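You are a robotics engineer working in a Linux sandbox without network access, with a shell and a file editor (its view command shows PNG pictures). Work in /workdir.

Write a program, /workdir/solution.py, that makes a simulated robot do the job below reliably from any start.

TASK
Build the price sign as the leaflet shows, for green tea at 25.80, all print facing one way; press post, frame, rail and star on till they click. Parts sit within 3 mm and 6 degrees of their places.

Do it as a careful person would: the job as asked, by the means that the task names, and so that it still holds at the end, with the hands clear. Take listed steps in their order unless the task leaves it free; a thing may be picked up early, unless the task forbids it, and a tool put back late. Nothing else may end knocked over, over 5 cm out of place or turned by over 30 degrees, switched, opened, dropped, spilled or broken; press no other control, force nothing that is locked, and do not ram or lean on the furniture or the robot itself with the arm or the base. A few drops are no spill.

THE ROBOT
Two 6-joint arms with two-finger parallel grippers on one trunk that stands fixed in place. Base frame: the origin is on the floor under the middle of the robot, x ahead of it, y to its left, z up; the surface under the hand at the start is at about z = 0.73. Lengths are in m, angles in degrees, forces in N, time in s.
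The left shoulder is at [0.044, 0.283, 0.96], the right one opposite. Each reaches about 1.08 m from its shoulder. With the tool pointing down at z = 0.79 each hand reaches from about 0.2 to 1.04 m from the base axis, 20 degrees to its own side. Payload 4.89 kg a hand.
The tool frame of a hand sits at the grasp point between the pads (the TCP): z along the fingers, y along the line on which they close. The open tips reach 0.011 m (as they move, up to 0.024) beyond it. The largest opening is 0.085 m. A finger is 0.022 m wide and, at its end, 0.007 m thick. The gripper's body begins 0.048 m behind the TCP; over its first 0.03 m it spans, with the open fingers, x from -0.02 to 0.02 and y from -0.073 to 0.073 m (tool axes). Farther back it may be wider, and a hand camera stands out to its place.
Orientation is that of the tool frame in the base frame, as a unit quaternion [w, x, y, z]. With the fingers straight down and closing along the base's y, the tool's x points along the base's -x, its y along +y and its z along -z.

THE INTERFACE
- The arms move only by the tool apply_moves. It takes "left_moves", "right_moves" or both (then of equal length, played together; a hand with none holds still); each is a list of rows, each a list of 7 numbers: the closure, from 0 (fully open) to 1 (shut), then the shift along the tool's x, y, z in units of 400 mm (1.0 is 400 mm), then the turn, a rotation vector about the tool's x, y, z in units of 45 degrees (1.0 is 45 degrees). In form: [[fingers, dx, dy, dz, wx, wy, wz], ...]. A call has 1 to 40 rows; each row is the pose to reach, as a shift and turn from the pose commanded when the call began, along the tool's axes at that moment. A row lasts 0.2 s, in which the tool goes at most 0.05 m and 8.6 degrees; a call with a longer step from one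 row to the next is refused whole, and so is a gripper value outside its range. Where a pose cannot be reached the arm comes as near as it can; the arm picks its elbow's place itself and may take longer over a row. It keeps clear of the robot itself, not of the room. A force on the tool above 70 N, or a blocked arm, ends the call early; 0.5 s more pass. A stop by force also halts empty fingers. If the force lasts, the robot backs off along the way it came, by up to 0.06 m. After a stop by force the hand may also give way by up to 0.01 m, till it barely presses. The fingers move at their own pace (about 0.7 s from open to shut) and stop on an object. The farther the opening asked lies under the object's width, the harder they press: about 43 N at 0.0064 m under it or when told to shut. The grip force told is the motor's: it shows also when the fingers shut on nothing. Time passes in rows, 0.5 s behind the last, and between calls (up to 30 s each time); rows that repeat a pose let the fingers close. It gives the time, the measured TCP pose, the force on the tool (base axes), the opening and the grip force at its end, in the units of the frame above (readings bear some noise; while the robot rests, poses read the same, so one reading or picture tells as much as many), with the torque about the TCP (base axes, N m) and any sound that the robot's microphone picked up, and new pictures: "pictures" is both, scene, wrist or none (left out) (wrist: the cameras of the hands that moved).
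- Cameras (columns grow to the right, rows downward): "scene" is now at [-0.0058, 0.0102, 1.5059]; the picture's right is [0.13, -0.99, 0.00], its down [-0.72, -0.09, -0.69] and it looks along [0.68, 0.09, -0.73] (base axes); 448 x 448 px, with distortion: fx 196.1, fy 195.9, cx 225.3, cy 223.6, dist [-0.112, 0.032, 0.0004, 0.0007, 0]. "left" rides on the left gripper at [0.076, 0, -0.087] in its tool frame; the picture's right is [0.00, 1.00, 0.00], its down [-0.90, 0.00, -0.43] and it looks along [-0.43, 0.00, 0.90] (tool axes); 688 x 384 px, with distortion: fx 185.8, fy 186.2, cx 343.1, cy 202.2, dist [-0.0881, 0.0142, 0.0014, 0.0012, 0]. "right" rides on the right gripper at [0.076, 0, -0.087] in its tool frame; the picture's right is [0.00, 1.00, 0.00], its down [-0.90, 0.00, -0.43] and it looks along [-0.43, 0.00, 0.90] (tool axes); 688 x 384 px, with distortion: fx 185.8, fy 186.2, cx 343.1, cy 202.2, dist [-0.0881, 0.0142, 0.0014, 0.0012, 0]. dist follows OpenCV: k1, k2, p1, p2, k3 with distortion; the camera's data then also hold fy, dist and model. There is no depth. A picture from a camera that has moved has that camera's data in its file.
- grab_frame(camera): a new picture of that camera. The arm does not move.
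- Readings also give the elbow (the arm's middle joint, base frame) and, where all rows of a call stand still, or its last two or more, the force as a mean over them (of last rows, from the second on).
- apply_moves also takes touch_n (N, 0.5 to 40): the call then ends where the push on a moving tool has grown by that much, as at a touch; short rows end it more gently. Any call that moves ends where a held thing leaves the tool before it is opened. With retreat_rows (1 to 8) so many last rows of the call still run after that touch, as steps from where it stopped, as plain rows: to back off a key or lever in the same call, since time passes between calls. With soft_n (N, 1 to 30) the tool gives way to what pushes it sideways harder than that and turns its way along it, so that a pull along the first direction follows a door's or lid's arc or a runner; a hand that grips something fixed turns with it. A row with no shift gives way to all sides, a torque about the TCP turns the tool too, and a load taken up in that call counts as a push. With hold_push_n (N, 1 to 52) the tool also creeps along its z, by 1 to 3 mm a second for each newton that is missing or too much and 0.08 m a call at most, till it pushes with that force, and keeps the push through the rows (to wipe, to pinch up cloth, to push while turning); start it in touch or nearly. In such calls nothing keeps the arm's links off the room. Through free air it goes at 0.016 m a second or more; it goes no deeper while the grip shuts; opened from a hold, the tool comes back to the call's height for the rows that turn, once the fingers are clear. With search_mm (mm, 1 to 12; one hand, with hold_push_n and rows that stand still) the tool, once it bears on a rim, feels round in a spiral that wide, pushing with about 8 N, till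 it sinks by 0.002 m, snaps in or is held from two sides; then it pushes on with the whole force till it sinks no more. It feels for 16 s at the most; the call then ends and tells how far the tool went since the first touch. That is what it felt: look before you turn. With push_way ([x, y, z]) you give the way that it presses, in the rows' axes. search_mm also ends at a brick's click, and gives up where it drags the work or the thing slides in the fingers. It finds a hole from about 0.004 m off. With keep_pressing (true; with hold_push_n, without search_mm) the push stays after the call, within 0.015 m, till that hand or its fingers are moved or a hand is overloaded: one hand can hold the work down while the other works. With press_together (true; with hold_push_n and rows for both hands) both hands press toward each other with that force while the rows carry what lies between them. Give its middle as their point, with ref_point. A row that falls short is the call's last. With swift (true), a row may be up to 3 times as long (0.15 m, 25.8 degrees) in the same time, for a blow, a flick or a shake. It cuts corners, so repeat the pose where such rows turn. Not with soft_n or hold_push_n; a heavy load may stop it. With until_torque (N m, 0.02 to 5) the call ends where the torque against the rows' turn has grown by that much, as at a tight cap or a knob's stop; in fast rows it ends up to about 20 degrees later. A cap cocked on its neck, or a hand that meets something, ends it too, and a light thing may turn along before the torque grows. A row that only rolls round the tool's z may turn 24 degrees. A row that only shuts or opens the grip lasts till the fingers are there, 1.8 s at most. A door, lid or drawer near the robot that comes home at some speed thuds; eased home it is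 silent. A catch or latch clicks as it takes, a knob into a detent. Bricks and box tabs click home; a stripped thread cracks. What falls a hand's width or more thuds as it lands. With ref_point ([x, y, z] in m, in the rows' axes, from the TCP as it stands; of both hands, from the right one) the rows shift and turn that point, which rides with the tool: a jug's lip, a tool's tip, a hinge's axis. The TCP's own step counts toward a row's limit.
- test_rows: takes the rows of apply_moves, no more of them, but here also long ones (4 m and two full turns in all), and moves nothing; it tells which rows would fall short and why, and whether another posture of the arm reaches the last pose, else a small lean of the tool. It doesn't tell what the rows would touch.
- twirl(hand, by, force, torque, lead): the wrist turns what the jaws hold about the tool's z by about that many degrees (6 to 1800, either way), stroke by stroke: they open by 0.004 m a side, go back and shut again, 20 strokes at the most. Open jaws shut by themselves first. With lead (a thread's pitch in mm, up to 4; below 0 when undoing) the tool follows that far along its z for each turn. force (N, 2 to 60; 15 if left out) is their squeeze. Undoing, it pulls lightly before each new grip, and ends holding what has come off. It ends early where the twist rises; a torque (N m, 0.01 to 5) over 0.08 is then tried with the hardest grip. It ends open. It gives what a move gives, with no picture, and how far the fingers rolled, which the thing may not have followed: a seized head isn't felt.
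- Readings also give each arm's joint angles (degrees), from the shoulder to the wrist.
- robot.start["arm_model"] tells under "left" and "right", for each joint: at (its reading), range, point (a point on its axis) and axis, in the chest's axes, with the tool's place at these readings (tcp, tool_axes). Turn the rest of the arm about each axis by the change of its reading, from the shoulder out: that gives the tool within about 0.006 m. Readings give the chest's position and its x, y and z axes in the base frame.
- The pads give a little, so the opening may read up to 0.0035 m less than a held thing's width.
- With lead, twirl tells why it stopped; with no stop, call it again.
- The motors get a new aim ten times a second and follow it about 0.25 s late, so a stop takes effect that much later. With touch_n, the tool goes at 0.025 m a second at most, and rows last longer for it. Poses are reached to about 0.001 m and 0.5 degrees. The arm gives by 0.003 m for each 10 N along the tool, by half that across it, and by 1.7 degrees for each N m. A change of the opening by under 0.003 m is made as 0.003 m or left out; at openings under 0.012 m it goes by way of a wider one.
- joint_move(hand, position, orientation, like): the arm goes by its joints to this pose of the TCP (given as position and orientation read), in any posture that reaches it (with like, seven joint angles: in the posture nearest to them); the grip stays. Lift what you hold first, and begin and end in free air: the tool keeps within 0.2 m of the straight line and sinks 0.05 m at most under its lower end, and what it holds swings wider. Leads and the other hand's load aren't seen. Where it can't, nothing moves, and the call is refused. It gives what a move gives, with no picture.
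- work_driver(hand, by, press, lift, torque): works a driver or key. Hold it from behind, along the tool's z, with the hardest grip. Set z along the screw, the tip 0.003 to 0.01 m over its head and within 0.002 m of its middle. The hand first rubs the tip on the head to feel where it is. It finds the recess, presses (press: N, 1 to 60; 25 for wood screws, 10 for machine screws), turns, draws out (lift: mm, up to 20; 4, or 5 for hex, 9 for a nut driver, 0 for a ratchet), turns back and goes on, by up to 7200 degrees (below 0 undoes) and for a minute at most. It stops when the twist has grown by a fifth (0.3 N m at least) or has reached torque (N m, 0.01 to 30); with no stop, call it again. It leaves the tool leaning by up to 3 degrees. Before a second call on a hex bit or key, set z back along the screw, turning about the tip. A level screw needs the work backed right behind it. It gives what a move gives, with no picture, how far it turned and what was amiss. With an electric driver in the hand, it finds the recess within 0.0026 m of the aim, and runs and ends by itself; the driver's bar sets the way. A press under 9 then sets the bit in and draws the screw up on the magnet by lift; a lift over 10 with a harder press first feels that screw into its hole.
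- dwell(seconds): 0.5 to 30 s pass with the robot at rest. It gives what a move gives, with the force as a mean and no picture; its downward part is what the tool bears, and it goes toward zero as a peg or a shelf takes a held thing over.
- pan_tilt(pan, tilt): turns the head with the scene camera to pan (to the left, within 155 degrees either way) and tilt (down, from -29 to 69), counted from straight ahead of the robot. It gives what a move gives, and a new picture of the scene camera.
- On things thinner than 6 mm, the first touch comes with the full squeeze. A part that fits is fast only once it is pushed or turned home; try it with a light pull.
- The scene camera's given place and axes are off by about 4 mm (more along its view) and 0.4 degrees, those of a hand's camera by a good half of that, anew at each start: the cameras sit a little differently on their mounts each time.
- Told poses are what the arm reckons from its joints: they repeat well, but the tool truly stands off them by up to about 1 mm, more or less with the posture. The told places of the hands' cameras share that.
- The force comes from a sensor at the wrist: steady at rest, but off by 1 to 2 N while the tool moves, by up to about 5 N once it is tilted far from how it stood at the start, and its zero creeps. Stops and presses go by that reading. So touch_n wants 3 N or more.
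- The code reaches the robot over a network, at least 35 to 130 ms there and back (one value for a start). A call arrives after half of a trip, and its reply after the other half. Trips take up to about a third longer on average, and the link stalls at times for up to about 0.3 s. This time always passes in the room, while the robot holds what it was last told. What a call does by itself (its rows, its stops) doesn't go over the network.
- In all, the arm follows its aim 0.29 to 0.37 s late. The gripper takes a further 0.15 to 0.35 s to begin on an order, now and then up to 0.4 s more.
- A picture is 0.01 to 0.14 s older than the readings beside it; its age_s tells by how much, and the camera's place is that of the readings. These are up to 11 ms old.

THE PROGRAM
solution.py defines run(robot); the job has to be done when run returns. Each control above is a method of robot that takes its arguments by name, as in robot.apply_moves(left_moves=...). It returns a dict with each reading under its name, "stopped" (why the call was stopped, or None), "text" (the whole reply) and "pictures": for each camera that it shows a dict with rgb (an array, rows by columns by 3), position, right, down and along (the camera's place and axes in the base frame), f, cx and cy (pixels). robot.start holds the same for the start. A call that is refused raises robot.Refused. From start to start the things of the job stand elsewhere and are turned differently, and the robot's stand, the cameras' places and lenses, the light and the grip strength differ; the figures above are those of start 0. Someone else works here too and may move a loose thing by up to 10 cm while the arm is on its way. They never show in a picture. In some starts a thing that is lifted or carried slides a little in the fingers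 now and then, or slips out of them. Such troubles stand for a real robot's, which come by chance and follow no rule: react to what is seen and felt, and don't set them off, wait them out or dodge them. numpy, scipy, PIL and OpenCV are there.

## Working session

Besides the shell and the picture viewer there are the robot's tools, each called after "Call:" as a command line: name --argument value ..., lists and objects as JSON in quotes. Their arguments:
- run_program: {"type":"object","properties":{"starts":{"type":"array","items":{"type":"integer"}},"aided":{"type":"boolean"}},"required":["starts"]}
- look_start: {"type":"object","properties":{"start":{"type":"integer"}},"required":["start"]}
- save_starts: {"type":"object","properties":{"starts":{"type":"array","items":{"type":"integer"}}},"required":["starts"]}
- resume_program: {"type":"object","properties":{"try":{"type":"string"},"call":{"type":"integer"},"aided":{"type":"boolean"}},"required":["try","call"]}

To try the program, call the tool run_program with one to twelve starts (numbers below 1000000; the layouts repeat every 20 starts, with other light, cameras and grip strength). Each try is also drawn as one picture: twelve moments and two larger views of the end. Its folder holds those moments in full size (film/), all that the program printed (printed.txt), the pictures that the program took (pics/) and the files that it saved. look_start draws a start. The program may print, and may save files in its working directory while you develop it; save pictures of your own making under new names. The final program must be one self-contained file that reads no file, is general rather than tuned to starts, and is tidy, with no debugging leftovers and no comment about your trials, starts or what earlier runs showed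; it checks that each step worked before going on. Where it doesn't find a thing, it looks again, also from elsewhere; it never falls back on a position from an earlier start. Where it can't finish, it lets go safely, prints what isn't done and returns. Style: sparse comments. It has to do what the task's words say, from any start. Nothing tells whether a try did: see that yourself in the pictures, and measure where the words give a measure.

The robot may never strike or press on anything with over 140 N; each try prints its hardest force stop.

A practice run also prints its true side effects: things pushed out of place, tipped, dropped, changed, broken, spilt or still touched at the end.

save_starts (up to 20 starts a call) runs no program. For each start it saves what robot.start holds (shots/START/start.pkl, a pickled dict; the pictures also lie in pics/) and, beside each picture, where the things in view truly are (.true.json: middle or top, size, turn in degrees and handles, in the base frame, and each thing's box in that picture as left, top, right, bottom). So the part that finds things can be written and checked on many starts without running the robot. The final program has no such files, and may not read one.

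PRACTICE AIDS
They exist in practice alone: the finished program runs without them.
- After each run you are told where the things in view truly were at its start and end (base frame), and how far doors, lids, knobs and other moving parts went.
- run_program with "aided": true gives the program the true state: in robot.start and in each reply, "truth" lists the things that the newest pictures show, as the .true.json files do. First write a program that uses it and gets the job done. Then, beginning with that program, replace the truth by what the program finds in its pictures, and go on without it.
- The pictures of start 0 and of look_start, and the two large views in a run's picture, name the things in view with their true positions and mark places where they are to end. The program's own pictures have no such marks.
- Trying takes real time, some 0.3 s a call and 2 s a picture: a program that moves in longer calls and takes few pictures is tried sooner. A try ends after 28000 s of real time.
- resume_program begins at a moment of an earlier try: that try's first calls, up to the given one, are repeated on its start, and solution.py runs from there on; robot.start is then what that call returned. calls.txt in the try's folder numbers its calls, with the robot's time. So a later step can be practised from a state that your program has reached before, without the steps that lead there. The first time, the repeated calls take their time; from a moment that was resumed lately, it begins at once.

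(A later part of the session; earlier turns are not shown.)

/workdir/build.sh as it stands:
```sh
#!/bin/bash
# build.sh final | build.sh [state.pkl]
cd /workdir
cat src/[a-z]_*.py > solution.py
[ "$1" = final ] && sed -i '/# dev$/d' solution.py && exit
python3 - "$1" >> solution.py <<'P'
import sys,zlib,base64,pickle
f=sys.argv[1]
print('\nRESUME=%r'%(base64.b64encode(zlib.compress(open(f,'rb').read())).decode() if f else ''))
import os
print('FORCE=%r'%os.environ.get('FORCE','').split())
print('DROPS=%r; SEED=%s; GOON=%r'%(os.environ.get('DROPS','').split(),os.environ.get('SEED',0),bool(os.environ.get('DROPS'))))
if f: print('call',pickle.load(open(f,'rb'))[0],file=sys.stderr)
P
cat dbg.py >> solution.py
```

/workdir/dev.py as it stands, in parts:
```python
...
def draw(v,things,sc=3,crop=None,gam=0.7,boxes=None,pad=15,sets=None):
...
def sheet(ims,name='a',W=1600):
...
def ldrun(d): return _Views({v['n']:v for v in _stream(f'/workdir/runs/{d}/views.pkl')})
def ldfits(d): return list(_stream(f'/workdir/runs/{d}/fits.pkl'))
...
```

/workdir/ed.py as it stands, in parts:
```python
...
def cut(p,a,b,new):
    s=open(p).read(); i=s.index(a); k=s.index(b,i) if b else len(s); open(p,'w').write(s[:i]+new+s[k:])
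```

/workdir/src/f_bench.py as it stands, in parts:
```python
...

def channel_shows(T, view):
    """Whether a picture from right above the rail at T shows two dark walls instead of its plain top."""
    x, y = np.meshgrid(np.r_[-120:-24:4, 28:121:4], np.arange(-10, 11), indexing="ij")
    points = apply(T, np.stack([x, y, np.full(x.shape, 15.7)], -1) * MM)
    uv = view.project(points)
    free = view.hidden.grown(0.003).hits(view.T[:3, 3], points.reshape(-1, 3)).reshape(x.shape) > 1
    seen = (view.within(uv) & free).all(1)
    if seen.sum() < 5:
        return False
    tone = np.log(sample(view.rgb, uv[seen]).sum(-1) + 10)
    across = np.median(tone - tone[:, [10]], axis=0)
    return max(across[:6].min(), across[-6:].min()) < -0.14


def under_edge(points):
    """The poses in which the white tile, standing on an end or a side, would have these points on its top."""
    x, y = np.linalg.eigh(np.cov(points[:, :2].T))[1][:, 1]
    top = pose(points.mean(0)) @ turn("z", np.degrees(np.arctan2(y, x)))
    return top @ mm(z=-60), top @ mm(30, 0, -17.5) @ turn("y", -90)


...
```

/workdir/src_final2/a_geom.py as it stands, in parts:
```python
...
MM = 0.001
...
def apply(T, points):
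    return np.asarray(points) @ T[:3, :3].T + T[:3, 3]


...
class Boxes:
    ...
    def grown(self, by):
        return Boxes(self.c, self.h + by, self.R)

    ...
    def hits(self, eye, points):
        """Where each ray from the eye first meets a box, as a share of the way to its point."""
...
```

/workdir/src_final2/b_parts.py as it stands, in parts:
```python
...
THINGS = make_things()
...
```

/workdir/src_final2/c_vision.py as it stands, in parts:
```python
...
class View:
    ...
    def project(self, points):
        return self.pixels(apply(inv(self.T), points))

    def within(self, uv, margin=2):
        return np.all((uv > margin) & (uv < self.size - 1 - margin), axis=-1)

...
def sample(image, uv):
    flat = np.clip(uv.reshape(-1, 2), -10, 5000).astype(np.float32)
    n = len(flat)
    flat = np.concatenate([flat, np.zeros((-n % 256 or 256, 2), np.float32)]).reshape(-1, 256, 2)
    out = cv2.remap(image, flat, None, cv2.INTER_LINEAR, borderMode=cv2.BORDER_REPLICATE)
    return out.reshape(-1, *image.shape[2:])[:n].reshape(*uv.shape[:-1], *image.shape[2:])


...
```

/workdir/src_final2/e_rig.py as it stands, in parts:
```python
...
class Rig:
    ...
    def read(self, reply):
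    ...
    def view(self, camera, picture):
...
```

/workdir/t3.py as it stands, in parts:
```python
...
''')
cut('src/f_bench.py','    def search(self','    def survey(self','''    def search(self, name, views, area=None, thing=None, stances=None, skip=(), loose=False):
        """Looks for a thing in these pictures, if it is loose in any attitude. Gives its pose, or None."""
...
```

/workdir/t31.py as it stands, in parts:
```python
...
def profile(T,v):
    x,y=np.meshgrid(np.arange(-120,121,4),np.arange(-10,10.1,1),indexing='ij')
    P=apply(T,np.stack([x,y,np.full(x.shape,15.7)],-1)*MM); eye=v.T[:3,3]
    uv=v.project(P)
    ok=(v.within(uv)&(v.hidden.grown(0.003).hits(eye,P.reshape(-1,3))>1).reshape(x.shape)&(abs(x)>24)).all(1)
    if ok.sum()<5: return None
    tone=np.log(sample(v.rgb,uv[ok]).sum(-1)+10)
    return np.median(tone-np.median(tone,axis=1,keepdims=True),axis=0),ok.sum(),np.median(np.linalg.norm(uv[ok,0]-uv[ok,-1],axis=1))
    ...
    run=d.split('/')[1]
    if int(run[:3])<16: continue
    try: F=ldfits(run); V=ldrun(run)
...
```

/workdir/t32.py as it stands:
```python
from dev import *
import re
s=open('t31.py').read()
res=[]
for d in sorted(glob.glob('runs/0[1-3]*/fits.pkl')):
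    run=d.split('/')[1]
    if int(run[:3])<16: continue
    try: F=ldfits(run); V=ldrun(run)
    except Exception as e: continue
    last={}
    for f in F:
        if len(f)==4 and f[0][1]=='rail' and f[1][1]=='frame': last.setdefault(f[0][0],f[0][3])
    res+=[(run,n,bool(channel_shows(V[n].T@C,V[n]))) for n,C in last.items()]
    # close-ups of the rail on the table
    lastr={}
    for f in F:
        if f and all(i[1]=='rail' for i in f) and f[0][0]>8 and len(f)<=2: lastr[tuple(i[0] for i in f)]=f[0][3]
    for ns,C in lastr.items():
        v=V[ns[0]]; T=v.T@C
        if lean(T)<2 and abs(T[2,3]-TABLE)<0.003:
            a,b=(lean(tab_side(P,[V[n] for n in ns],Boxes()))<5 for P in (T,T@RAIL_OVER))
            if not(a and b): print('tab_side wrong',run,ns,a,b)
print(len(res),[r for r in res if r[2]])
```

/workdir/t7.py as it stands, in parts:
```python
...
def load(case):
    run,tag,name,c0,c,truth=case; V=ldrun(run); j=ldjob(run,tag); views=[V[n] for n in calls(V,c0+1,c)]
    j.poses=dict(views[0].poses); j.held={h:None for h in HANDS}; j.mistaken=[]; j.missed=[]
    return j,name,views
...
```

```bash
cd /workdir && cat > t33.py <<'E'
from dev import *
exec(open('t31.py').read().split('out=[]')[0].split('import *')[1])
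run=sys.argv[1]; F=ldfits(run); V=ldrun(run); first={}
for f in F:
    if len(f)==4 and f[0][1]=='rail' and f[1][1]=='frame': first.setdefault(f[0][0],f[0][3])
ims=[]
for k,(n,C) in enumerate(first.items()):
    v=V[n]; r=profile(v.T@C,v); print(n,v.call,r and (r[1],round(r[2]),(100*r[0]).round().astype(int)))
    if k in (0,1,3,len(first)-3,len(first)-2,len(first)-1): ims.append(draw(v,[(THINGS['rail'].shape,v.T@C)],2,[230,0,460,330]))
sheet(ims,W=1400)
E
python3 t33.py 035_start76; grep -v "  fit " runs/035_start76/log.txt | grep -v -E "refit|TRUTH" | cut -c1-200 | tail -22
```

```text
94 339 (np.int64(42), 35, array([  5, -14, -13, -18, -20, -11,  -6,  -2,   1,   3,   4,   5,   4,   4,   2,   0,  -1,  -3,  -1,   2,  16]))
96 343 (np.int64(42), 35, array([  7, -15, -13, -18, -20, -10,  -6,  -3,   0,   2,   5,   5,   5,   4,   2,   0,  -1,  -3,  -2,   1,  15]))
98 352 (np.int64(42), 35, array([  8, -15, -13, -18, -23, -10,  -6,  -3,   0,   3,   4,   5,   5,   4,   2,   0,  -1,  -4,  -2,   1,  15]))
100 362 (np.int64(43), 35, array([  7, -17, -14, -17, -19, -10,  -5,  -2,   1,   3,   4,   4,   4,   4,   2,   1,  -1,  -3,  -2,   0,  14]))
102 372 (np.int64(45), 34, array([  0, -16, -13, -16, -16,  -8,  -6,  -2,   2,   4,   4,   4,   4,   4,   2,   0,  -1,  -1,   0,   1,  11]))
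104 376 (np.int64(44), 34, array([  0, -17, -14, -19, -17,  -6,  -4,  -1,   1,   3,   4,   5,   5,   4,   2,   0,  -1,  -2,  -1,   2,  14]))
106 385 (np.int64(46), 29, array([  2, -17, -12, -17, -16,  -8,  -4,  -1,   1,   3,   4,   5,   5,   4,   2,   0,  -1,  -1,   0,   1,  14]))
108 395 (np.int64(45), 34, array([ -2, -19, -11, -15, -20,  -6,  -5,  -2,   0,   2,   5,   4,   4,   3,   2,   0,  -1,  -1,   2,   5,  15]))
110 399 (np.int64(45), 34, array([  0, -20, -13, -14, -19,  -6,  -4,  -1,   1,   3,   4,   5,   4,   3,   2,   0,  -2,  -1,   1,   2,  18]))
112 409 (np.int64(46), 28, array([  2, -20, -15, -13, -15,  -8,  -5,  -1,   0,   3,   3,   4,   5,   3,   2,   0,  -1,  -1,   1,   4,  15]))
114 413 (np.int64(46), 29, array([  3, -18, -14, -14, -14,  -8,  -5,  -2,   1,   3,   4,   5,   4,   4,   2,   0,  -1,  -1,   2,   4,  16]))
116 422 (np.int64(44), 34, array([  4, -20, -13, -12, -18, -11,  -3,   0,   1,   3,   4,   5,   5,   4,   2,   1,   0,  -1,   0,   0,   7]))
118 426 (np.int64(45), 34, array([  4, -20, -16, -15, -11,  -7,  -3,  -2,   0,   2,   4,   5,   4,   3,   2,   0,  -1,  -2,   0,   2,  13]))
120 430 (np.int64(46), 29, array([  7, -19, -16, -14, -14,  -7,  -3,   0,   1,   3,   3,   4,   4,   3,   2,   0,  -1,  -3,   1,   4,  14]))
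122 440 (np.int64(46), 29, array([  0, -19, -16, -17, -15,  -9,  -5,  -3,   0,   2,   4,   4,   5,   4,   2,   1,  -2,   0,   4,   5,  20]))
131 476 (np.int64(27), 38, array([  2, -28, -14,  -8,  -4,   0,   3,   3,   5,   5,   5,   5,   4,   3,   0,  -3,  -8, -17, -28, -20,   0]))
139 508 (np.int64(28), 37, array([-3, -2, -2, -2, -2, -1, -1, -1, -1,  0,  0,  0,  0,  1,  1,  2,  2,  2,  2,  3,  2]))
141 512 (np.int64(28), 37, array([-2, -2, -2, -3, -2, -2, -1, -1, -1,  0,  0,  0,  1,  1,  1,  1,  2,  2,  3,  3,  3]))
[493] met left 1 tool [0.66 0.05 1.1 ] z [ 0.92 -0.2  -0.34]
[501] took rail right cost 0.00 open 43 width 23.6 [-0.4 -1.3 -1.9]
[504] handed over to right {'left': 0.0244, 'right': 0.0236}
[517] touch rail off goal [-0.19 -0.15  2.7 ] force [-0.9 -0.1 -0.6] width 23.2 True
[519]    reply {'hold_push_n': 22, 'push_way': [-0.002119639661257587, 0.023985922393193162, 0.9997100492916206]} None [] {'heard': 'snap'}
[519] pushed rail off goal [ 0.61 -0.25  1.4 ] force [-3.2 -2.4 21.4] width 23.2 False
[522] shows rail True [450.7   8.8 950.9] yaw -179.7 lean 0.8 truth [0.451, 0.009, 0.953] 1.0
[522] ===== star robot t 935.4 real 998
[531] took star right cost 0.00 open 26 width 6.0 [-0.3  0.2 -0.7]
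[544]    reply {'touch_n': 6} stopped in row 8 (right hand): the force on the tool changed by as much as was asked; the commanded pose now lies on the row's line, as far along as the tool got [] {'hea
[544] touch star off goal [0.03 0.17 0.88] force [-0.6  0.1 -2.6] width 6.0 True
[544] pushed star off goal [0.03 0.17 0.88] force [-0.6  0.1 -2.6] width 6.0 True
[547] shows star True [450.5   8.7 987.2] yaw -179.6 lean 0.3 truth [0.451, 0.009, 0.987] -180.0
[552] final 2 [array([0.58, 0.95], dtype=float32), array([0.55, 0.94], dtype=float32)]
[552] final 5 [array([0.79, 0.95], dtype=float32), array([0.79, 0.94], dtype=float32)]
[552] final . [0.25, 0.43]
[552] final 8 [array([0.88, 0.95], dtype=float32), array([0.88, 0.96], dtype=float32)]
[552] final 0 [array([0.87, 0.94], dtype=float32), array([0.86, 0.94], dtype=float32)]
[552] final yuan [0.29, 0.3]
[552] final card [0.31, 0.29]
[552] final star [0.63, 0.61]
[553] ===== end robot t 985.1 real 1049
```

View /workdir/v/a.png

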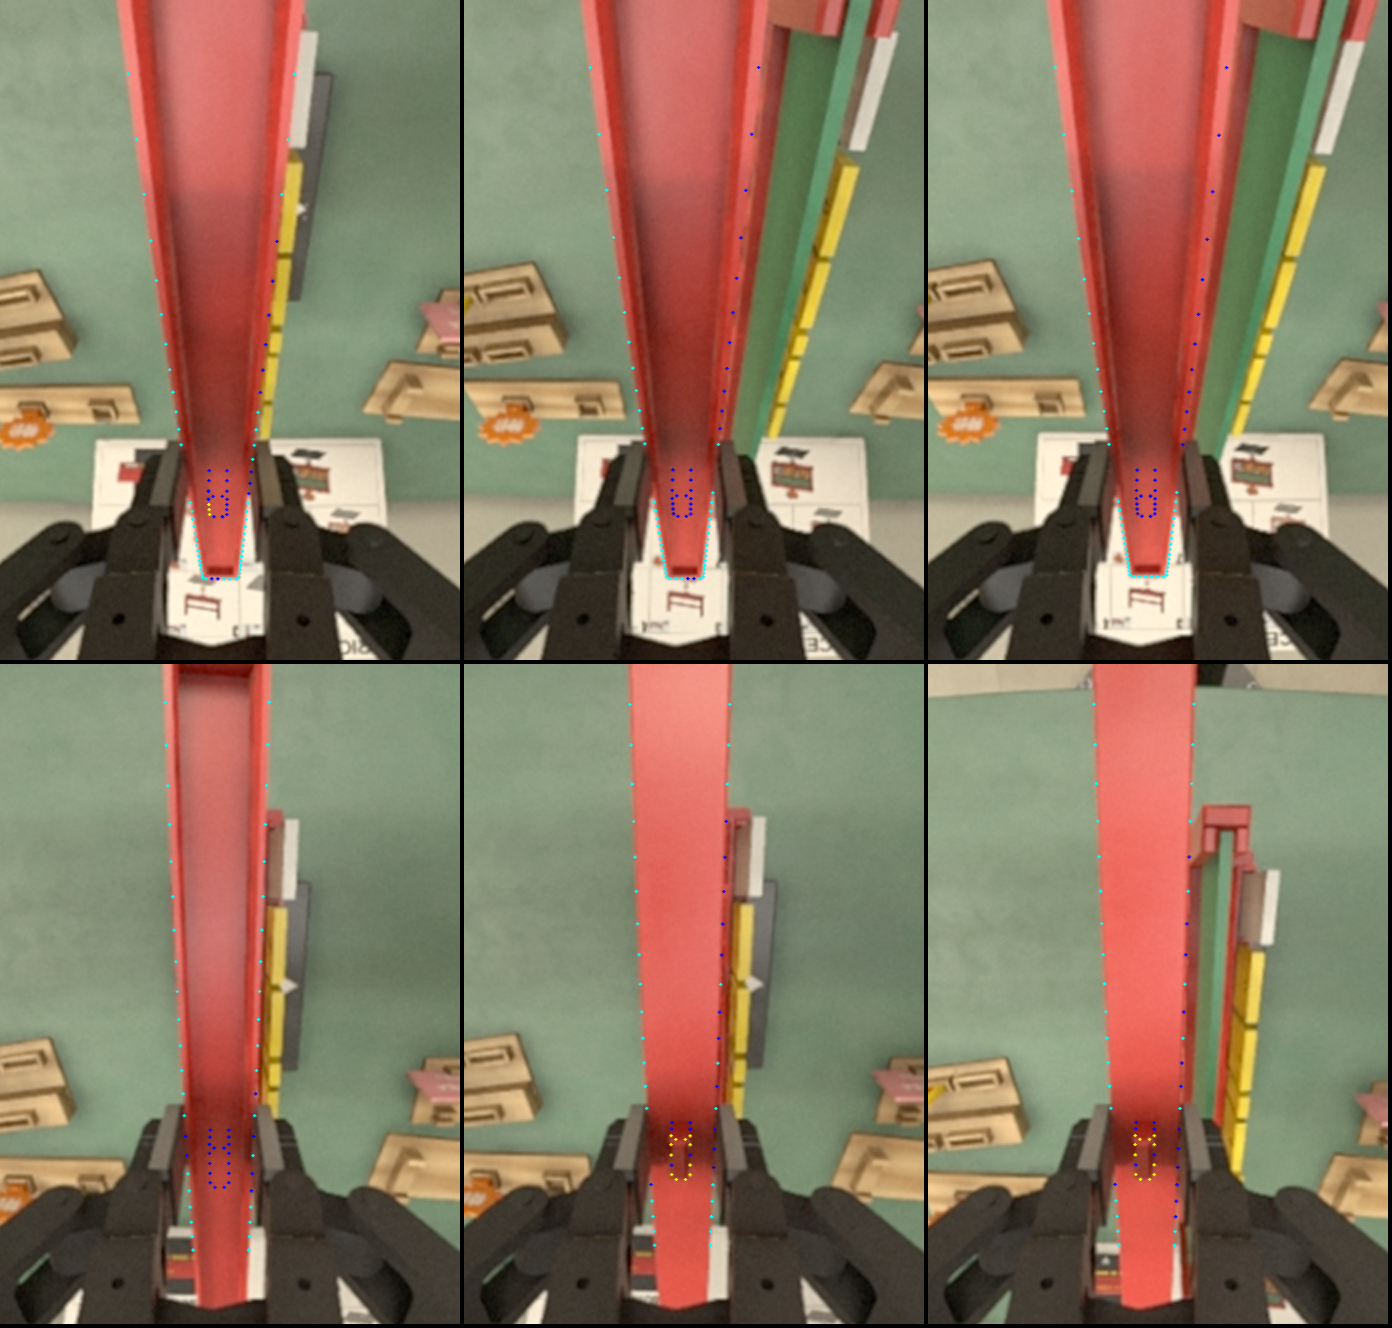

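```bash
cd /workdir && sed -i "s/if int(run\[:3\])<16: continue/if int(run[:3])<16: continue/" t31.py && python3 t31.py >/dev/null; python3 - <<'E'
import pickle,numpy as np
o=pickle.load(open('/tmp/rip2.pkl','rb'))
isopen=lambda r:r[0] in('113','019_start22') or r[0]=='035_start76' and r[1]<135
for k in (1,2,3):
    def sc(p):
        p=p[k:-k]; y=np.arange(len(p)); return np.ptp(p-np.polyval(np.polyfit(y,p,1),y))
    print(k,'open',np.round(sorted(sc(r[3]) for r in o if isopen(r))[:8],2),'closed',np.round(sorted(sc(r[3]) for r in o if not isopen(r))[-8:],2))
    o1=pickle.load(open('/tmp/rip.pkl','rb'))
    print('  other views top',np.round(sorted(sc(r[6]) for r in o1 if r[3]=='top' and r[8]>15 and r[0]!='019_start22')[-8:],2))
E
```

```text
1 open [0.13 0.13 0.14 0.14 0.14 0.15 0.16 0.16] closed [0.03 0.03 0.03 0.03 0.03 0.03 0.03 0.03]
  other views top [0.03 0.03 0.03 0.03 0.03 0.04 0.04 0.05]
2 open [0.12 0.13 0.13 0.13 0.13 0.14 0.15 0.16] closed [0.02 0.02 0.02 0.03 0.03 0.03 0.03 0.03]
  other views top [0.02 0.02 0.02 0.02 0.02 0.02 0.03 0.04]
3 open [0.12 0.12 0.13 0.13 0.13 0.13 0.14 0.14] closed [0.02 0.02 0.02 0.02 0.02 0.02 0.02 0.03]
  other views top [0.02 0.02 0.02 0.02 0.02 0.02 0.02 0.04]
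```

```bash
cd /workdir && python3 - <<'E'
from ed import *
cut('src/f_bench.py','def channel_shows(','def under_edge(','''def channel_shows(T, view):
    """Whether a picture from right above the rail at T shows the stripes of its channel instead of its even top."""
    across = np.arange(-8, 9)
    x, y = np.meshgrid(np.r_[-120:-24:4, 28:121:4], across, indexing="ij")
    points = apply(T, np.stack([x, y, np.full(x.shape, 15.7)], -1) * MM)
    uv = view.project(points)
    free = view.hidden.grown(0.005).hits(view.T[:3, 3], points.reshape(-1, 3)).reshape(x.shape) > 1
    seen = (view.within(uv) & free).all(1)
    if seen.sum() < 5:
        return False
    tone = np.log(sample(view.rgb, uv[seen]).sum(-1) + 10)
    tone = np.median(tone - np.median(tone, axis=1, keepdims=True), axis=0)
    return np.ptp(tone - np.polyval(np.polyfit(across, tone, 1), across)) > 0.075


''')
E
python3 t32.py; python3 - <<'E'
import re
s=open('/workdir/t32.py').read().replace("if int(run[:3])<16","if int(run[:3])!=35").replace("print(len(res),[r for r in res if r[2]])","print(res)")
exec(s)
E
FORCE='flip:rail' ./build.sh runs/033_start76/state_rail.pkl
```

```text
162 [('019_start22', 171, True), ('019_start22', 173, True), ('019_start22', 175, True), ('019_start22', 177, True), ('035_start76', 94, True), ('035_start76', 96, True), ('035_start76', 98, True), ('035_start76', 100, True), ('035_start76', 102, True), ('035_start76', 104, True), ('035_start76', 106, True), ('035_start76', 108, True), ('035_start76', 110, True), ('035_start76', 112, True), ('035_start76', 114, True), ('035_start76', 116, True), ('035_start76', 118, True), ('035_start76', 120, True), ('035_start76', 122, True), ('035_start76', 131, True)]
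[('035_start76', 94, True), ('035_start76', 96, True), ('035_start76', 98, True), ('035_start76', 100, True), ('035_start76', 102, True), ('035_start76', 104, True), ('035_start76', 106, True), ('035_start76', 108, True), ('035_start76', 110, True), ('035_start76', 112, True), ('035_start76', 114, True), ('035_start76', 116, True), ('035_start76', 118, True), ('035_start76', 120, True), ('035_start76', 122, True), ('035_start76', 131, True), ('035_start76', 139, False), ('035_start76', 141, False)]call 310
```

Call:
resume_program --try "033_start76" --call 310 --aided true

```text
start 76: the program ran to its end; ended at 714 s after 105 calls; force stops 0; side effects: none; picture: runs/036_start76/film.png
truly, at the start (base frame, m): sign foot middle [0.577, 0.039, 0.746], turned -122.0 degrees; figure eight tile middle [0.524, -0.202, 0.768], turned -81.0 degrees; point tile middle [0.541, -0.309, 0.768], turned -81.0 degrees; figure two tile middle [0.55, -0.362, 0.768], turned -81.0 degrees; figure zero tile middle [0.583, -0.214, 0.79], turned -81.0 degrees; white currency tile middle [0.592, -0.272, 0.79], turned -81.0 degrees; figure five tile middle [0.61, -0.386, 0.79], turned -81.0 degrees; green tea card middle [0.591, 0.32, 0.766], turned -89.0 degrees; sign post middle [0.751, -0.233, 0.74], turned 79.0 degrees; sign frame middle [0.681, 0.3, 0.813], turned -97.0 degrees; top rail middle [0.476, 0.33, 0.743], turned -94.0 degrees; orange star middle [0.695, -0.25, 0.772], turned -90.0 degrees; figure nine tile middle [0.601, -0.329, 0.79], turned -81.0 degrees; figure six tile middle [0.558, -0.416, 0.768], turned -81.0 degrees; peach tea card middle [0.541, 0.319, 0.766], turned -89.0 degrees; tile rack middle [0.569, -0.305, 0.752],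 turned -81.0 degrees
truly, at the end (base frame, m): sign foot middle [0.451, 0.018, 0.746], turned 180.0 degrees; figure eight tile middle [0.439, 0.035, 0.856], turned 180.0 degrees; point tile middle [0.471, 0.035, 0.856], turned 180.0 degrees; figure two tile middle [0.545, 0.035, 0.856], turned 180.0 degrees; figure zero tile middle [0.397, 0.035, 0.856], turned 180.0 degrees; white currency tile middle [0.355, 0.035, 0.856], turned 180.0 degrees; figure five tile middle [0.501, 0.034, 0.856], turned 180.0 degrees; green tea card middle [0.451, 0.004, 0.918], turned 180.0 degrees; sign post middle [0.451, 0.018, 0.779], turned 0.0 degrees; sign frame middle [0.451, 0.018, 0.874], turned 180.0 degrees; top rail middle [0.451, 0.004, 0.953], turned 0.0 degrees; orange star middle [0.451, 0.004, 0.987], turned 180.0 degrees; figure six tile middle [0.556, -0.416, 0.768], turned -82.0 degrees; peach tea card middle [0.541, 0.319, 0.766], turned -89.0 degrees; figure nine tile middle [0.6, -0.329, 0.79], turned -82.0 degrees; figure three tile middle [0.533, -0.255, 0.768], turned -82.0 degrees
```

```bash
cd /workdir && grep -v "  fit " runs/036_start76/log.txt | grep -E "TROUBLE|handed|touch|pushed" | cut -c1-160; rm -rf src_final3 && cp -r src src_final3 && ./build.sh final && python3 -m py_compile solution.py && grep -c -E "# dev|pickle|truth" solution.py; python3 replay.py 034_start113 13 | grep rail; diff solution_034.py solution.py; df -h /workdir | tail -1
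```

```text
[334] handed over to right {'left': 0.0324, 'right': 0.0232}
[339] TROUBLE in insert the rail is upside down
[339] TROUBLE in mount_part the rail is upside down
[353] handed over to left {'left': 0.0149, 'right': 0.0324}
[366] handed over to right {'left': 0.0244, 'right': 0.0236}
[379] touch rail off goal [-0.02 -0.37  2.22] force [-0.6  0.   0.3] width 23.2 True
[381] pushed rail off goal [ 0.38 -0.07  0.72] force [-0.9 -2.9 21.6] width 23.2 False
[406]    reply {'touch_n': 6} stopped in row 8 (right hand): the force on the tool changed by as much as was asked; the commanded pose now lies on the row's lin
[406] touch star off goal [-0.34  0.06  0.44] force [ 0.2  0.5 -1.8] width 6.0 True
[406] pushed star off goal [-0.34  0.06  0.44] force [ 0.2  0.5 -1.8] width 6.0 True
0
rail [0.625 0.246 0.729] 1.0s peak 190 MB
1131a1132
> RAIL_OVER = mm(z=15.7) @ turn("x", 180)
1174c1175
<     """The rail's pose T, or the same upside down if the pictures show no red where its tab would be."""
---
>     """The rail's pose T, or the same upside down if its tab would be in the table or where no red shows."""
1177c1178,1179
<         tab, total = THINGS["rail"].solid.pick([1]).grown(-0.002).at(T).skin(0.002), 0.0
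---
>         tab = THINGS["rail"].solid.pick([1]).grown(-0.002).at(T).skin(0.002)
>         total = len(views) * (tab[:, 2].min() < TABLE - 0.004)
1184,1185c1186,1201
<     over = T @ mm(z=15.7) @ turn("x", 180)
<     return over if missing(T) > missing(over) + 0.15 else T
---
>     return T @ RAIL_OVER if missing(T) > missing(T @ RAIL_OVER) + 0.15 else T
> 
> 
> def channel_shows(T, view):
>     """Whether a picture from right above the rail at T shows the stripes of its channel instead of its even top."""
>     across = np.arange(-8, 9)
>     x, y = np.meshgrid(np.r_[-120:-24:4, 28:121:4], across, indexing="ij")
>     points = apply(T, np.stack([x, y, np.full(x.shape, 15.7)], -1) * MM)
>     uv = view.project(points)
>     free = view.hidden.grown(0.005).hits(view.T[:3, 3], points.reshape(-1, 3)).reshape(x.shape) > 1
>     seen = (view.within(uv) & free).all(1)
>     if seen.sum() < 5:
>         return False
>     tone = np.log(sample(view.rgb, uv[seen]).sum(-1) + 10)
>     tone = np.median(tone - np.median(tone, axis=1, keepdims=True), axis=0)
>     return np.ptp(tone - np.polyval(np.polyfit(across, tone, 1), across)) > 0.075
1269c1285
<         return tab_side(T, views, known) if name == "rail" else T
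---
>         return T
1913a1930,1932
>             if step.name == "rail" and part > SEEN and channel_shows(self.carried(hand), own):
>                 self.held[hand] = ("rail", inv(slid(x) @ RAIL_OVER))
>                 raise Trouble("the rail is upside down")
/dev/vda        252G   12G   71G  14% /
```

Call:
run_program --starts '[120,121,122,123,124,125,126,127,128,129]'

```text
start 120: the program ran to its end; ended at 865 s after 466 calls; force stops 0; side effects: none; picture: runs/037_start120/film.png
truly, at the start (base frame, m): sign foot middle [0.565, 0.104, 0.746], turned -90.0 degrees; figure eight tile middle [0.636, -0.098, 0.768], turned -89.0 degrees; point tile middle [0.638, -0.206, 0.768], turned -89.0 degrees; figure two tile middle [0.639, -0.26, 0.768], turned -89.0 degrees; figure zero tile middle [0.692, -0.118, 0.79], turned -89.0 degrees; white currency tile middle [0.694, -0.176, 0.79], turned -89.0 degrees; figure five tile middle [0.696, -0.292, 0.79], turned -89.0 degrees; green tea card middle [0.678, 0.402, 0.766], turned -88.0 degrees; sign post middle [0.771, -0.007, 0.745], turned 96.0 degrees; sign frame middle [0.789, 0.28, 0.813], turned -105.0 degrees; top rail middle [0.571, 0.392, 0.743], turned -90.0 degrees; orange star middle [0.805, -0.17, 0.772], turned -84.0 degrees; peach tea card middle [0.629, 0.4, 0.766], turned -88.0 degrees; card rack middle [0.654, 0.401, 0.742], turned -88.0 degrees; figure six tile middle [0.641, -0.314, 0.768], turned -89.0 degrees; frame rest middle [0.789, 0.28, 0.747], turned -105.0 degrees
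truly, at the end (base frame, m): sign foot middle [0.421, 0.022, 0.746], turned 180.0 degrees; figure eight tile middle [0.41, 0.038, 0.856], turned 180.0 degrees; point tile middle [0.441, 0.039, 0.856], turned 180.0 degrees; figure two tile middle [0.515, 0.038, 0.856], turned -180.0 degrees; figure zero tile middle [0.367, 0.038, 0.856], turned -180.0 degrees; white currency tile middle [0.326, 0.038, 0.856], turned -180.0 degrees; figure five tile middle [0.472, 0.039, 0.856], turned 180.0 degrees; green tea card middle [0.421, 0.008, 0.918], turned 180.0 degrees; sign post middle [0.421, 0.022, 0.779], turned 0.0 degrees; sign frame middle [0.421, 0.022, 0.874], turned 180.0 degrees; top rail middle [0.421, 0.008, 0.953], turned 180.0 degrees; orange star middle [0.421, 0.008, 0.987], turned -180.0 degrees; peach tea card middle [0.629, 0.4, 0.766], turned -88.0 degrees; figure six tile middle [0.639, -0.315, 0.768], turned -89.0 degrees; card rack middle [0.654, 0.401, 0.742], turned -88.0 degrees; cup holder middle [0.595, -0.595, 0.745], turned -90.0 degrees

start 121: the program ran to its end; ended at 598 s after 359 calls; force stops 0; side effects: none; picture: runs/037_start121/film.png
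truly, at the start (base frame, m): sign foot middle [0.51, 0.062, 0.746], turned -66.0 degrees; figure eight tile middle [0.47, -0.094, 0.768], turned -88.0 degrees; point tile middle [0.474, -0.202, 0.768], turned -88.0 degrees; figure two tile middle [0.475, -0.256, 0.768], turned -88.0 degrees; figure zero tile middle [0.527, -0.114, 0.79], turned -88.0 degrees; white currency tile middle [0.529, -0.172, 0.79], turned -88.0 degrees; figure five tile middle [0.532, -0.288, 0.79], turned -88.0 degrees; green tea card middle [0.579, 0.355, 0.766], turned -90.0 degrees; sign post middle [0.618, -0.255, 0.74], turned -17.0 degrees; sign frame middle [0.769, 0.393, 0.803], turned 176.0 degrees; top rail middle [0.467, 0.339, 0.743], turned -96.0 degrees; orange star middle [0.706, -0.179, 0.772], turned -88.0 degrees; figure nine tile middle [0.531, -0.23, 0.79], turned -88.0 degrees; figure six tile middle [0.477, -0.31, 0.768], turned -88.0 degrees; tile rack middle [0.502, -0.201, 0.752], turned -88.0 degrees; figure three tile middle [0.472, -0.148, 0.768], turned -88.0 degrees
truly, at the end (base frame, m): sign foot middle [0.451, 0.067, 0.746], turned 180.0 degrees; figure eight tile middle [0.44, 0.084, 0.856], turned 180.0 degrees; point tile middle [0.471, 0.083, 0.856], turned 180.0 degrees; figure two tile middle [0.545, 0.083, 0.856], turned 179.0 degrees; figure zero tile middle [0.397, 0.084, 0.856], turned 180.0 degrees; white currency tile middle [0.355, 0.084, 0.856], turned 180.0 degrees; figure five tile middle [0.502, 0.083, 0.856], turned 180.0 degrees; green tea card middle [0.451, 0.053, 0.918], turned 180.0 degrees; sign post middle [0.451, 0.067, 0.779], turned 0.0 degrees; sign frame middle [0.451, 0.067, 0.874], turned 180.0 degrees; top rail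 middle [0.451, 0.053, 0.953], turned 179.0 degrees; orange star middle [0.451, 0.053, 0.987], turned 180.0 degrees; figure six tile middle [0.475, -0.311, 0.768], turned -88.0 degrees; peach tea card middle [0.529, 0.355, 0.766], turned -90.0 degrees; figure nine tile middle [0.529, -0.23, 0.79], turned -88.0 degrees; card rack middle [0.554, 0.355, 0.742], turned -90.0 degrees

start 122: the program ran to its end; ended at 620 s after 361 calls; force stops 0; side effects: none; picture: runs/037_start122/film.png
truly, at the start (base frame, m): sign foot middle [0.625, -0.013, 0.746], turned -145.0 degrees; figure eight tile middle [0.645, -0.192, 0.768], turned -92.0 degrees; point tile middle [0.642, -0.3, 0.768], turned -92.0 degrees; figure two tile middle [0.64, -0.354, 0.768], turned -92.0 degrees; figure zero tile middle [0.7, -0.215, 0.79], turned -92.0 degrees; white currency tile middle [0.699, -0.273, 0.79], turned -92.0 degrees; figure five tile middle [0.695, -0.389, 0.79], turned -92.0 degrees; green tea card middle [0.68, 0.278, 0.766], turned -86.0 degrees; sign post middle [0.825, 0.003, 0.74], turned -96.0 degrees; sign frame middle [0.8, 0.284, 0.813], turned -87.0 degrees; top rail middle [0.566, 0.285, 0.743], turned -95.0 degrees; orange star middle [0.811, -0.319, 0.772], turned -73.0 degrees; figure six tile middle [0.639, -0.408, 0.768], turned -92.0 degrees; figure nine tile middle [0.697, -0.331, 0.79], turned -92.0 degrees; peach tea card middle [0.63, 0.274, 0.766], turned -86.0 degrees; tile rack middle [0.67, -0.301, 0.752], turned -92.0 degrees
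truly, at the end (base frame, m): sign foot middle [0.449, 0.0, 0.746], turned -180.0 degrees; figure eight tile middle [0.438, 0.016, 0.856], turned -180.0 degrees; point tile middle [0.469, 0.016, 0.856], turned -180.0 degrees; figure two tile middle [0.544, 0.016, 0.856], turned -180.0 degrees; figure zero tile middle [0.395, 0.016, 0.856], turned -180.0 degrees; white currency tile middle [0.353, 0.016, 0.856], turned -180.0 degrees; figure five tile middle [0.5, 0.016, 0.856], turned -180.0 degrees; green tea card middle [0.45, -0.015, 0.918], turned -180.0 degrees; sign post middle [0.449, 0.0, 0.779], turned 0.0 degrees; sign frame middle [0.449, 0.0, 0.874], turned -180.0 degrees; top rail middle [0.449, -0.014, 0.953], turned 180.0 degrees; orange star middle [0.449, -0.014, 0.987], turned -180.0 degrees; figure six tile middle [0.632, -0.407, 0.768], turned -93.0 degrees; peach tea card middle [0.629, 0.274, 0.766], turned -86.0 degrees; figure nine tile middle [0.692, -0.331, 0.79], turned -93.0 degrees; figure three tile middle [0.641, -0.245, 0.768], turned -93.0 degrees

start 123: the program ran to its end; ended at 953 s after 519 calls; force stops 0; side effects: none; picture: runs/037_start123/film.png
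truly, at the start (base frame, m): sign foot middle [0.664, 0.111, 0.746], turned -96.0 degrees; figure eight tile middle [0.606, -0.045, 0.768], turned -79.0 degrees; point tile middle [0.627, -0.151, 0.768], turned -79.0 degrees; figure two tile middle [0.637, -0.204, 0.768], turned -79.0 degrees; figure zero tile middle [0.665, -0.055, 0.79], turned -79.0 degrees; white currency tile middle [0.676, -0.112, 0.79], turned -79.0 degrees; figure five tile middle [0.699, -0.226, 0.79], turned -79.0 degrees; green tea card middle [0.714, 0.399, 0.766], turned -82.0 degrees; sign post middle [0.849, 0.133, 0.74], turned 76.0 degrees; sign frame middle [0.812, 0.321, 0.813], turned -91.0 degrees; top rail middle [0.577, 0.393, 0.743], turned -84.0 degrees; orange star middle [0.827, -0.169, 0.772], turned -90.0 degrees; figure six tile middle [0.648, -0.257, 0.768], turned -79.0 degrees; figure nine tile middle [0.687, -0.169, 0.79], turned -79.0 degrees; tile rack middle [0.654, -0.146, 0.752], turned -79.0 degrees; peach tea card middle [0.664, 0.391, 0.766], turned -82.0 degrees
truly, at the end (base frame, m): sign foot middle [0.425, 0.117, 0.746], turned 179.0 degrees; figure eight tile middle [0.414, 0.133, 0.856], turned 178.0 degrees; point tile middle [0.446, 0.132, 0.856], turned 179.0 degrees; figure two tile middle [0.519, 0.131, 0.856], turned 179.0 degrees; figure zero tile middle [0.372, 0.135, 0.856], turned 178.0 degrees; white currency tile middle [0.33, 0.136, 0.856], turned 179.0 degrees; figure five tile middle [0.476, 0.132, 0.856], turned 179.0 degrees; green tea card middle [0.425, 0.103, 0.918], turned 179.0 degrees; sign post middle [0.425, 0.117, 0.779], turned -2.0 degrees; sign frame middle [0.425, 0.117, 0.874], turned 179.0 degrees; top rail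 middle [0.425, 0.103, 0.953], turned 179.0 degrees; orange star middle [0.425, 0.103, 0.987], turned 179.0 degrees; peach tea card middle [0.664, 0.392, 0.766], turned -82.0 degrees; figure six tile middle [0.647, -0.258, 0.768], turned -79.0 degrees; card rack middle [0.689, 0.395, 0.742], turned -82.0 degrees

start 124: the program ran to its end; ended at 632 s after 363 calls; force stops 0; side effects: none; picture: runs/037_start124/film.png
truly, at the start (base frame, m): sign foot middle [0.661, 0.065, 0.746], turned 83.0 degrees; figure eight tile middle [0.593, -0.104, 0.768], turned -95.0 degrees; point tile middle [0.584, -0.212, 0.768], turned -95.0 degrees; figure two tile middle [0.579, -0.266, 0.768], turned -95.0 degrees; figure zero tile middle [0.647, -0.13, 0.79], turned -95.0 degrees; white currency tile middle [0.642, -0.187, 0.79], turned -95.0 degrees; figure five tile middle [0.632, -0.303, 0.79], turned -95.0 degrees; green tea card middle [0.684, 0.361, 0.766], turned -86.0 degrees; sign post middle [0.727, -0.163, 0.74], turned 120.0 degrees; sign frame middle [0.869, 0.423, 0.809], turned -8.0 degrees; top rail middle [0.573, 0.366, 0.743], turned -91.0 degrees; orange star middle [0.806, -0.171, 0.772], turned -88.0 degrees; peach tea card middle [0.634, 0.357, 0.766], turned -86.0 degrees; figure nine tile middle [0.637, -0.245, 0.79], turned -95.0 degrees; card rack middle [0.659, 0.359, 0.742], turned -86.0 degrees; figure six tile middle [0.575, -0.319, 0.768], turned -95.0 degrees
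truly, at the end (base frame, m): sign foot middle [0.451, 0.08, 0.746], turned 180.0 degrees; figure eight tile middle [0.44, 0.096, 0.856], turned 180.0 degrees; point tile middle [0.471, 0.096, 0.856], turned -180.0 degrees; figure two tile middle [0.545, 0.096, 0.856], turned -180.0 degrees; figure zero tile middle [0.397, 0.096, 0.856], turned -180.0 degrees; white currency tile middle [0.356, 0.096, 0.856], turned -180.0 degrees; figure five tile middle [0.503, 0.096, 0.856], turned 180.0 degrees; green tea card middle [0.451, 0.065, 0.918], turned -180.0 degrees; sign post middle [0.451, 0.08, 0.779], turned 0.0 degrees; sign frame middle [0.451, 0.08, 0.874], turned -180.0 degrees; top rail middle [0.451, 0.066, 0.953], turned -180.0 degrees; orange star middle [0.451, 0.066, 0.987], turned -180.0 degrees; figure six tile middle [0.572, -0.319, 0.768], turned -95.0 degrees; peach tea card middle [0.635, 0.357, 0.766], turned -86.0 degrees; figure nine tile middle [0.635, -0.245, 0.79], turned -95.0 degrees; card rack middle [0.659, 0.359, 0.742], turned -86.0 degrees

start 125: the program ran to its end; ended at 644 s after 376 calls; force stops 0; side effects: none; picture: runs/037_start125/film.png
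truly, at the start (base frame, m): sign foot middle [0.778, 0.021, 0.746], turned -20.0 degrees; figure eight tile middle [0.712, -0.157, 0.768], turned -115.0 degrees; point tile middle [0.666, -0.254, 0.768], turned -115.0 degrees; figure two tile middle [0.643, -0.303, 0.768], turned -115.0 degrees; figure zero tile middle [0.754, -0.199, 0.79], turned -115.0 degrees; white currency tile middle [0.729, -0.252, 0.79], turned -115.0 degrees; figure five tile middle [0.68, -0.357, 0.79], turned -115.0 degrees; green tea card middle [0.731, 0.276, 0.766], turned -95.0 degrees; sign post middle [0.923, -0.239, 0.74], turned 86.0 degrees; sign frame middle [0.914, 0.289, 0.809], turned 173.0 degrees; top rail middle [0.617, 0.314, 0.743], turned -94.0 degrees; orange star middle [0.845, -0.25, 0.772], turned -90.0 degrees; peach tea card middle [0.681, 0.28, 0.766], turned -95.0 degrees; figure six tile middle [0.62, -0.352, 0.768], turned -115.0 degrees; card rack middle [0.706, 0.278, 0.742], turned -95.0 degrees; figure nine tile middle [0.704, -0.304, 0.79], turned -115.0 degrees
truly, at the end (base frame, m): sign foot middle [0.465, 0.02, 0.746], turned 179.0 degrees; figure eight tile middle [0.454, 0.036, 0.856], turned 179.0 degrees; point tile middle [0.485, 0.035, 0.856], turned 179.0 degrees; figure two tile middle [0.559, 0.035, 0.856], turned 179.0 degrees; figure zero tile middle [0.411, 0.036, 0.856], turned 179.0 degrees; white currency tile middle [0.37, 0.036, 0.856], turned 179.0 degrees; figure five tile middle [0.517, 0.035, 0.856], turned 179.0 degrees; green tea card middle [0.466, 0.006, 0.918], turned 180.0 degrees; sign post middle [0.465, 0.02, 0.779], turned 0.0 degrees; sign frame middle [0.465, 0.02, 0.874], turned 179.0 degrees; top rail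 middle [0.465, 0.006, 0.953], turned 179.0 degrees; orange star middle [0.465, 0.006, 0.987], turned 180.0 degrees; figure six tile middle [0.619, -0.352, 0.768], turned -115.0 degrees; figure nine tile middle [0.704, -0.304, 0.79], turned -115.0 degrees; peach tea card middle [0.681, 0.28, 0.766], turned -95.0 degrees

start 126: the program ran to its end; ended at 814 s after 447 calls; force stops 0; side effects: none; picture: runs/037_start126/film.png
truly, at the start (base frame, m): sign foot middle [0.661, 0.144, 0.746], turned 106.0 degrees; figure eight tile middle [0.611, -0.08, 0.768], turned -97.0 degrees; point tile middle [0.598, -0.187, 0.768], turned -97.0 degrees; figure two tile middle [0.591, -0.241, 0.768], turned -97.0 degrees; figure zero tile middle [0.664, -0.108, 0.79], turned -97.0 degrees; white currency tile middle [0.657, -0.165, 0.79], turned -97.0 degrees; figure five tile middle [0.643, -0.281, 0.79], turned -97.0 degrees; green tea card middle [0.645, 0.39, 0.766], turned -86.0 degrees; sign post middle [0.592, 0.0, 0.74], turned -170.0 degrees; sign frame middle [0.742, 0.417, 0.813], turned -96.0 degrees; top rail middle [0.514, 0.315, 0.743], turned 89.0 degrees; orange star middle [0.759, -0.192, 0.772], turned -95.0 degrees; figure nine tile middle [0.65, -0.223, 0.79], turned -97.0 degrees; figure six tile middle [0.585, -0.295, 0.768], turned -97.0 degrees; tile rack middle [0.626, -0.191, 0.752], turned -97.0 degrees; figure three tile middle [0.604, -0.134, 0.768], turned -97.0 degrees
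truly, at the end (base frame, m): sign foot middle [0.381, 0.021, 0.746], turned -180.0 degrees; figure eight tile middle [0.369, 0.037, 0.856], turned -180.0 degrees; point tile middle [0.401, 0.037, 0.856], turned -180.0 degrees; figure two tile middle [0.474, 0.038, 0.856], turned -179.0 degrees; figure zero tile middle [0.326, 0.037, 0.856], turned -179.0 degrees; white currency tile middle [0.285, 0.036, 0.856], turned -179.0 degrees; figure five tile middle [0.432, 0.038, 0.856], turned -180.0 degrees; green tea card middle [0.38, 0.006, 0.918], turned -180.0 degrees; sign post middle [0.381, 0.021, 0.779], turned 0.0 degrees; sign frame middle [0.381, 0.021, 0.874], turned -180.0 degrees; top rail middle [0.381, 0.007, 0.953], turned 0.0 degrees; orange star middle [0.381, 0.007, 0.987], turned -180.0 degrees; peach tea card middle [0.595, 0.386, 0.766], turned -86.0 degrees; figure six tile middle [0.575, -0.294, 0.768], turned -99.0 degrees; card rack middle [0.62, 0.388, 0.742], turned -86.0 degrees; figure nine tile middle [0.643, -0.224, 0.79], turned -99.0 degrees

start 127: the program ran to its end; ended at 630 s after 364 calls; force stops 0; side effects: none; picture: runs/037_start127/film.png
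truly, at the start (base frame, m): sign foot middle [0.726, 0.077, 0.746], turned 37.0 degrees; figure eight tile middle [0.59, -0.134, 0.768], turned -86.0 degrees; point tile middle [0.598, -0.241, 0.768], turned -86.0 degrees; figure two tile middle [0.602, -0.295, 0.768], turned -86.0 degrees; figure zero tile middle [0.647, -0.15, 0.79], turned -86.0 degrees; white currency tile middle [0.652, -0.208, 0.79], turned -86.0 degrees; figure five tile middle [0.66, -0.324, 0.79], turned -86.0 degrees; green tea card middle [0.675, 0.331, 0.766], turned -87.0 degrees; sign post middle [0.726, -0.083, 0.74], turned 60.0 degrees; sign frame middle [0.784, 0.359, 0.813], turned -99.0 degrees; top rail middle [0.569, 0.299, 0.743], turned 93.0 degrees; orange star middle [0.815, -0.193, 0.772], turned -83.0 degrees; figure nine tile middle [0.656, -0.266, 0.79], turned -86.0 degrees; figure six tile middle [0.606, -0.349, 0.768], turned -86.0 degrees; figure three tile middle [0.594, -0.188, 0.768], turned -86.0 degrees; tile rack middle [0.626, -0.239, 0.752], turned -86.0 degrees
truly, at the end (base frame, m): sign foot middle [0.449, 0.03, 0.746], turned 180.0 degrees; figure eight tile middle [0.438, 0.046, 0.856], turned 180.0 degrees; point tile middle [0.469, 0.046, 0.856], turned 180.0 degrees; figure two tile middle [0.544, 0.046, 0.856], turned 180.0 degrees; figure zero tile middle [0.395, 0.046, 0.856], turned -180.0 degrees; white currency tile middle [0.354, 0.046, 0.856], turned -179.0 degrees; figure five tile middle [0.501, 0.046, 0.856], turned -180.0 degrees; green tea card middle [0.449, 0.015, 0.918], turned -180.0 degrees; sign post middle [0.449, 0.03, 0.779], turned -90.0 degrees; sign frame middle [0.449, 0.03, 0.874], turned -180.0 degrees; top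 rail middle [0.449, 0.016, 0.953], turned 180.0 degrees; orange star middle [0.449, 0.016, 0.987], turned -180.0 degrees; figure six tile middle [0.604, -0.349, 0.768], turned -86.0 degrees; peach tea card middle [0.625, 0.329, 0.766], turned -87.0 degrees; figure nine tile middle [0.655, -0.266, 0.79], turned -86.0 degrees; figure three tile middle [0.593, -0.187, 0.768], turned -86.0 degrees

start 128: the program ran to its end; ended at 677 s after 394 calls; force stops 0; side effects: none; picture: runs/037_start128/film.png
truly, at the start (base frame, m): sign foot middle [0.576, 0.094, 0.746], turned 65.0 degrees; figure eight tile middle [0.492, -0.118, 0.768], turned -73.0 degrees; point tile middle [0.524, -0.221, 0.768], turned -73.0 degrees; figure two tile middle [0.539, -0.273, 0.768], turned -73.0 degrees; figure zero tile middle [0.551, -0.122, 0.79], turned -73.0 degrees; white currency tile middle [0.568, -0.177, 0.79], turned -73.0 degrees; figure five tile middle [0.603, -0.288, 0.79], turned -73.0 degrees; green tea card middle [0.575, 0.378, 0.766], turned -92.0 degrees; sign post middle [0.728, 0.073, 0.74], turned -162.0 degrees; sign frame middle [0.686, 0.372, 0.813], turned -102.0 degrees; top rail middle [0.466, 0.365, 0.743], turned -91.0 degrees; orange star middle [0.694, -0.253, 0.772], turned -90.0 degrees; figure nine tile middle [0.586, -0.233, 0.79], turned -73.0 degrees; figure six tile middle [0.555, -0.324, 0.768], turned -73.0 degrees; figure three tile middle [0.508, -0.17, 0.768], turned -73.0 degrees; tile rack middle [0.55, -0.213, 0.752], turned -73.0 degrees
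truly, at the end (base frame, m): sign foot middle [0.451, 0.079, 0.746], turned -180.0 degrees; figure eight tile middle [0.44, 0.094, 0.856], turned -179.0 degrees; point tile middle [0.471, 0.095, 0.856], turned -179.0 degrees; figure two tile middle [0.544, 0.095, 0.856], turned -180.0 degrees; figure zero tile middle [0.397, 0.094, 0.856], turned -179.0 degrees; white currency tile middle [0.355, 0.094, 0.856], turned -180.0 degrees; figure five tile middle [0.501, 0.095, 0.856], turned -180.0 degrees; green tea card middle [0.451, 0.065, 0.918], turned -179.0 degrees; sign post middle [0.451, 0.079, 0.779], turned 0.0 degrees; sign frame middle [0.451, 0.079, 0.874], turned -180.0 degrees; top rail middle [0.451, 0.065, 0.953], turned -180.0 degrees; orange star middle [0.451, 0.065, 0.987], turned -180.0 degrees; peach tea card middle [0.525, 0.38, 0.766], turned -92.0 degrees; figure six tile middle [0.555, -0.325, 0.768], turned -73.0 degrees; card rack middle [0.55, 0.379, 0.742], turned -92.0 degrees; figure nine tile middle [0.585, -0.233, 0.79], turned -73.0 degrees

start 129: the program ran to its end; ended at 634 s after 377 calls; force stops 0; side effects: none; picture: runs/037_start129/film.png
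truly, at the start (base frame, m): sign foot middle [0.588, 0.004, 0.746], turned -85.0 degrees; figure eight tile middle [0.489, -0.144, 0.768], turned -88.0 degrees; point tile middle [0.492, -0.252, 0.768], turned -88.0 degrees; figure two tile middle [0.493, -0.306, 0.768], turned -88.0 degrees; figure zero tile middle [0.545, -0.163, 0.79], turned -88.0 degrees; white currency tile middle [0.547, -0.221, 0.79], turned -88.0 degrees; figure five tile middle [0.55, -0.337, 0.79], turned -88.0 degrees; green tea card middle [0.59, 0.329, 0.766], turned -92.0 degrees; sign post middle [0.538, 0.146, 0.74], turned -149.0 degrees; sign frame middle [0.683, 0.311, 0.813], turned -94.0 degrees; top rail middle [0.464, 0.278, 0.743], turned 89.0 degrees; orange star middle [0.648, -0.316, 0.772], turned -98.0 degrees; figure nine tile middle [0.549, -0.279, 0.79], turned -88.0 degrees; post rack middle [0.653, -0.282, 0.742], turned -98.0 degrees; peach tea card middle [0.54, 0.33, 0.766], turned -92.0 degrees; figure six tile middle [0.495, -0.36, 0.768], turned -88.0 degrees
truly, at the end (base frame, m): sign foot middle [0.45, 0.01, 0.746], turned -180.0 degrees; figure eight tile middle [0.438, 0.026, 0.856], turned -180.0 degrees; point tile middle [0.469, 0.027, 0.856], turned -180.0 degrees; figure two tile middle [0.544, 0.027, 0.856], turned -180.0 degrees; figure zero tile middle [0.395, 0.026, 0.856], turned -180.0 degrees; white currency tile middle [0.354, 0.026, 0.856], turned -180.0 degrees; figure five tile middle [0.5, 0.027, 0.856], turned 180.0 degrees; green tea card middle [0.45, -0.004, 0.918], turned -180.0 degrees; sign post middle [0.45, 0.01, 0.779], turned 0.0 degrees; sign frame middle [0.45, 0.01, 0.874], turned -180.0 degrees; top rail middle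 [0.45, -0.004, 0.953], turned 0.0 degrees; orange star middle [0.45, -0.004, 0.987], turned 180.0 degrees; figure six tile middle [0.492, -0.36, 0.768], turned -88.0 degrees; figure nine tile middle [0.546, -0.279, 0.79], turned -88.0 degrees; peach tea card middle [0.54, 0.33, 0.766], turned -92.0 degrees; figure three tile middle [0.487, -0.198, 0.768], turned -88.0 degrees
```

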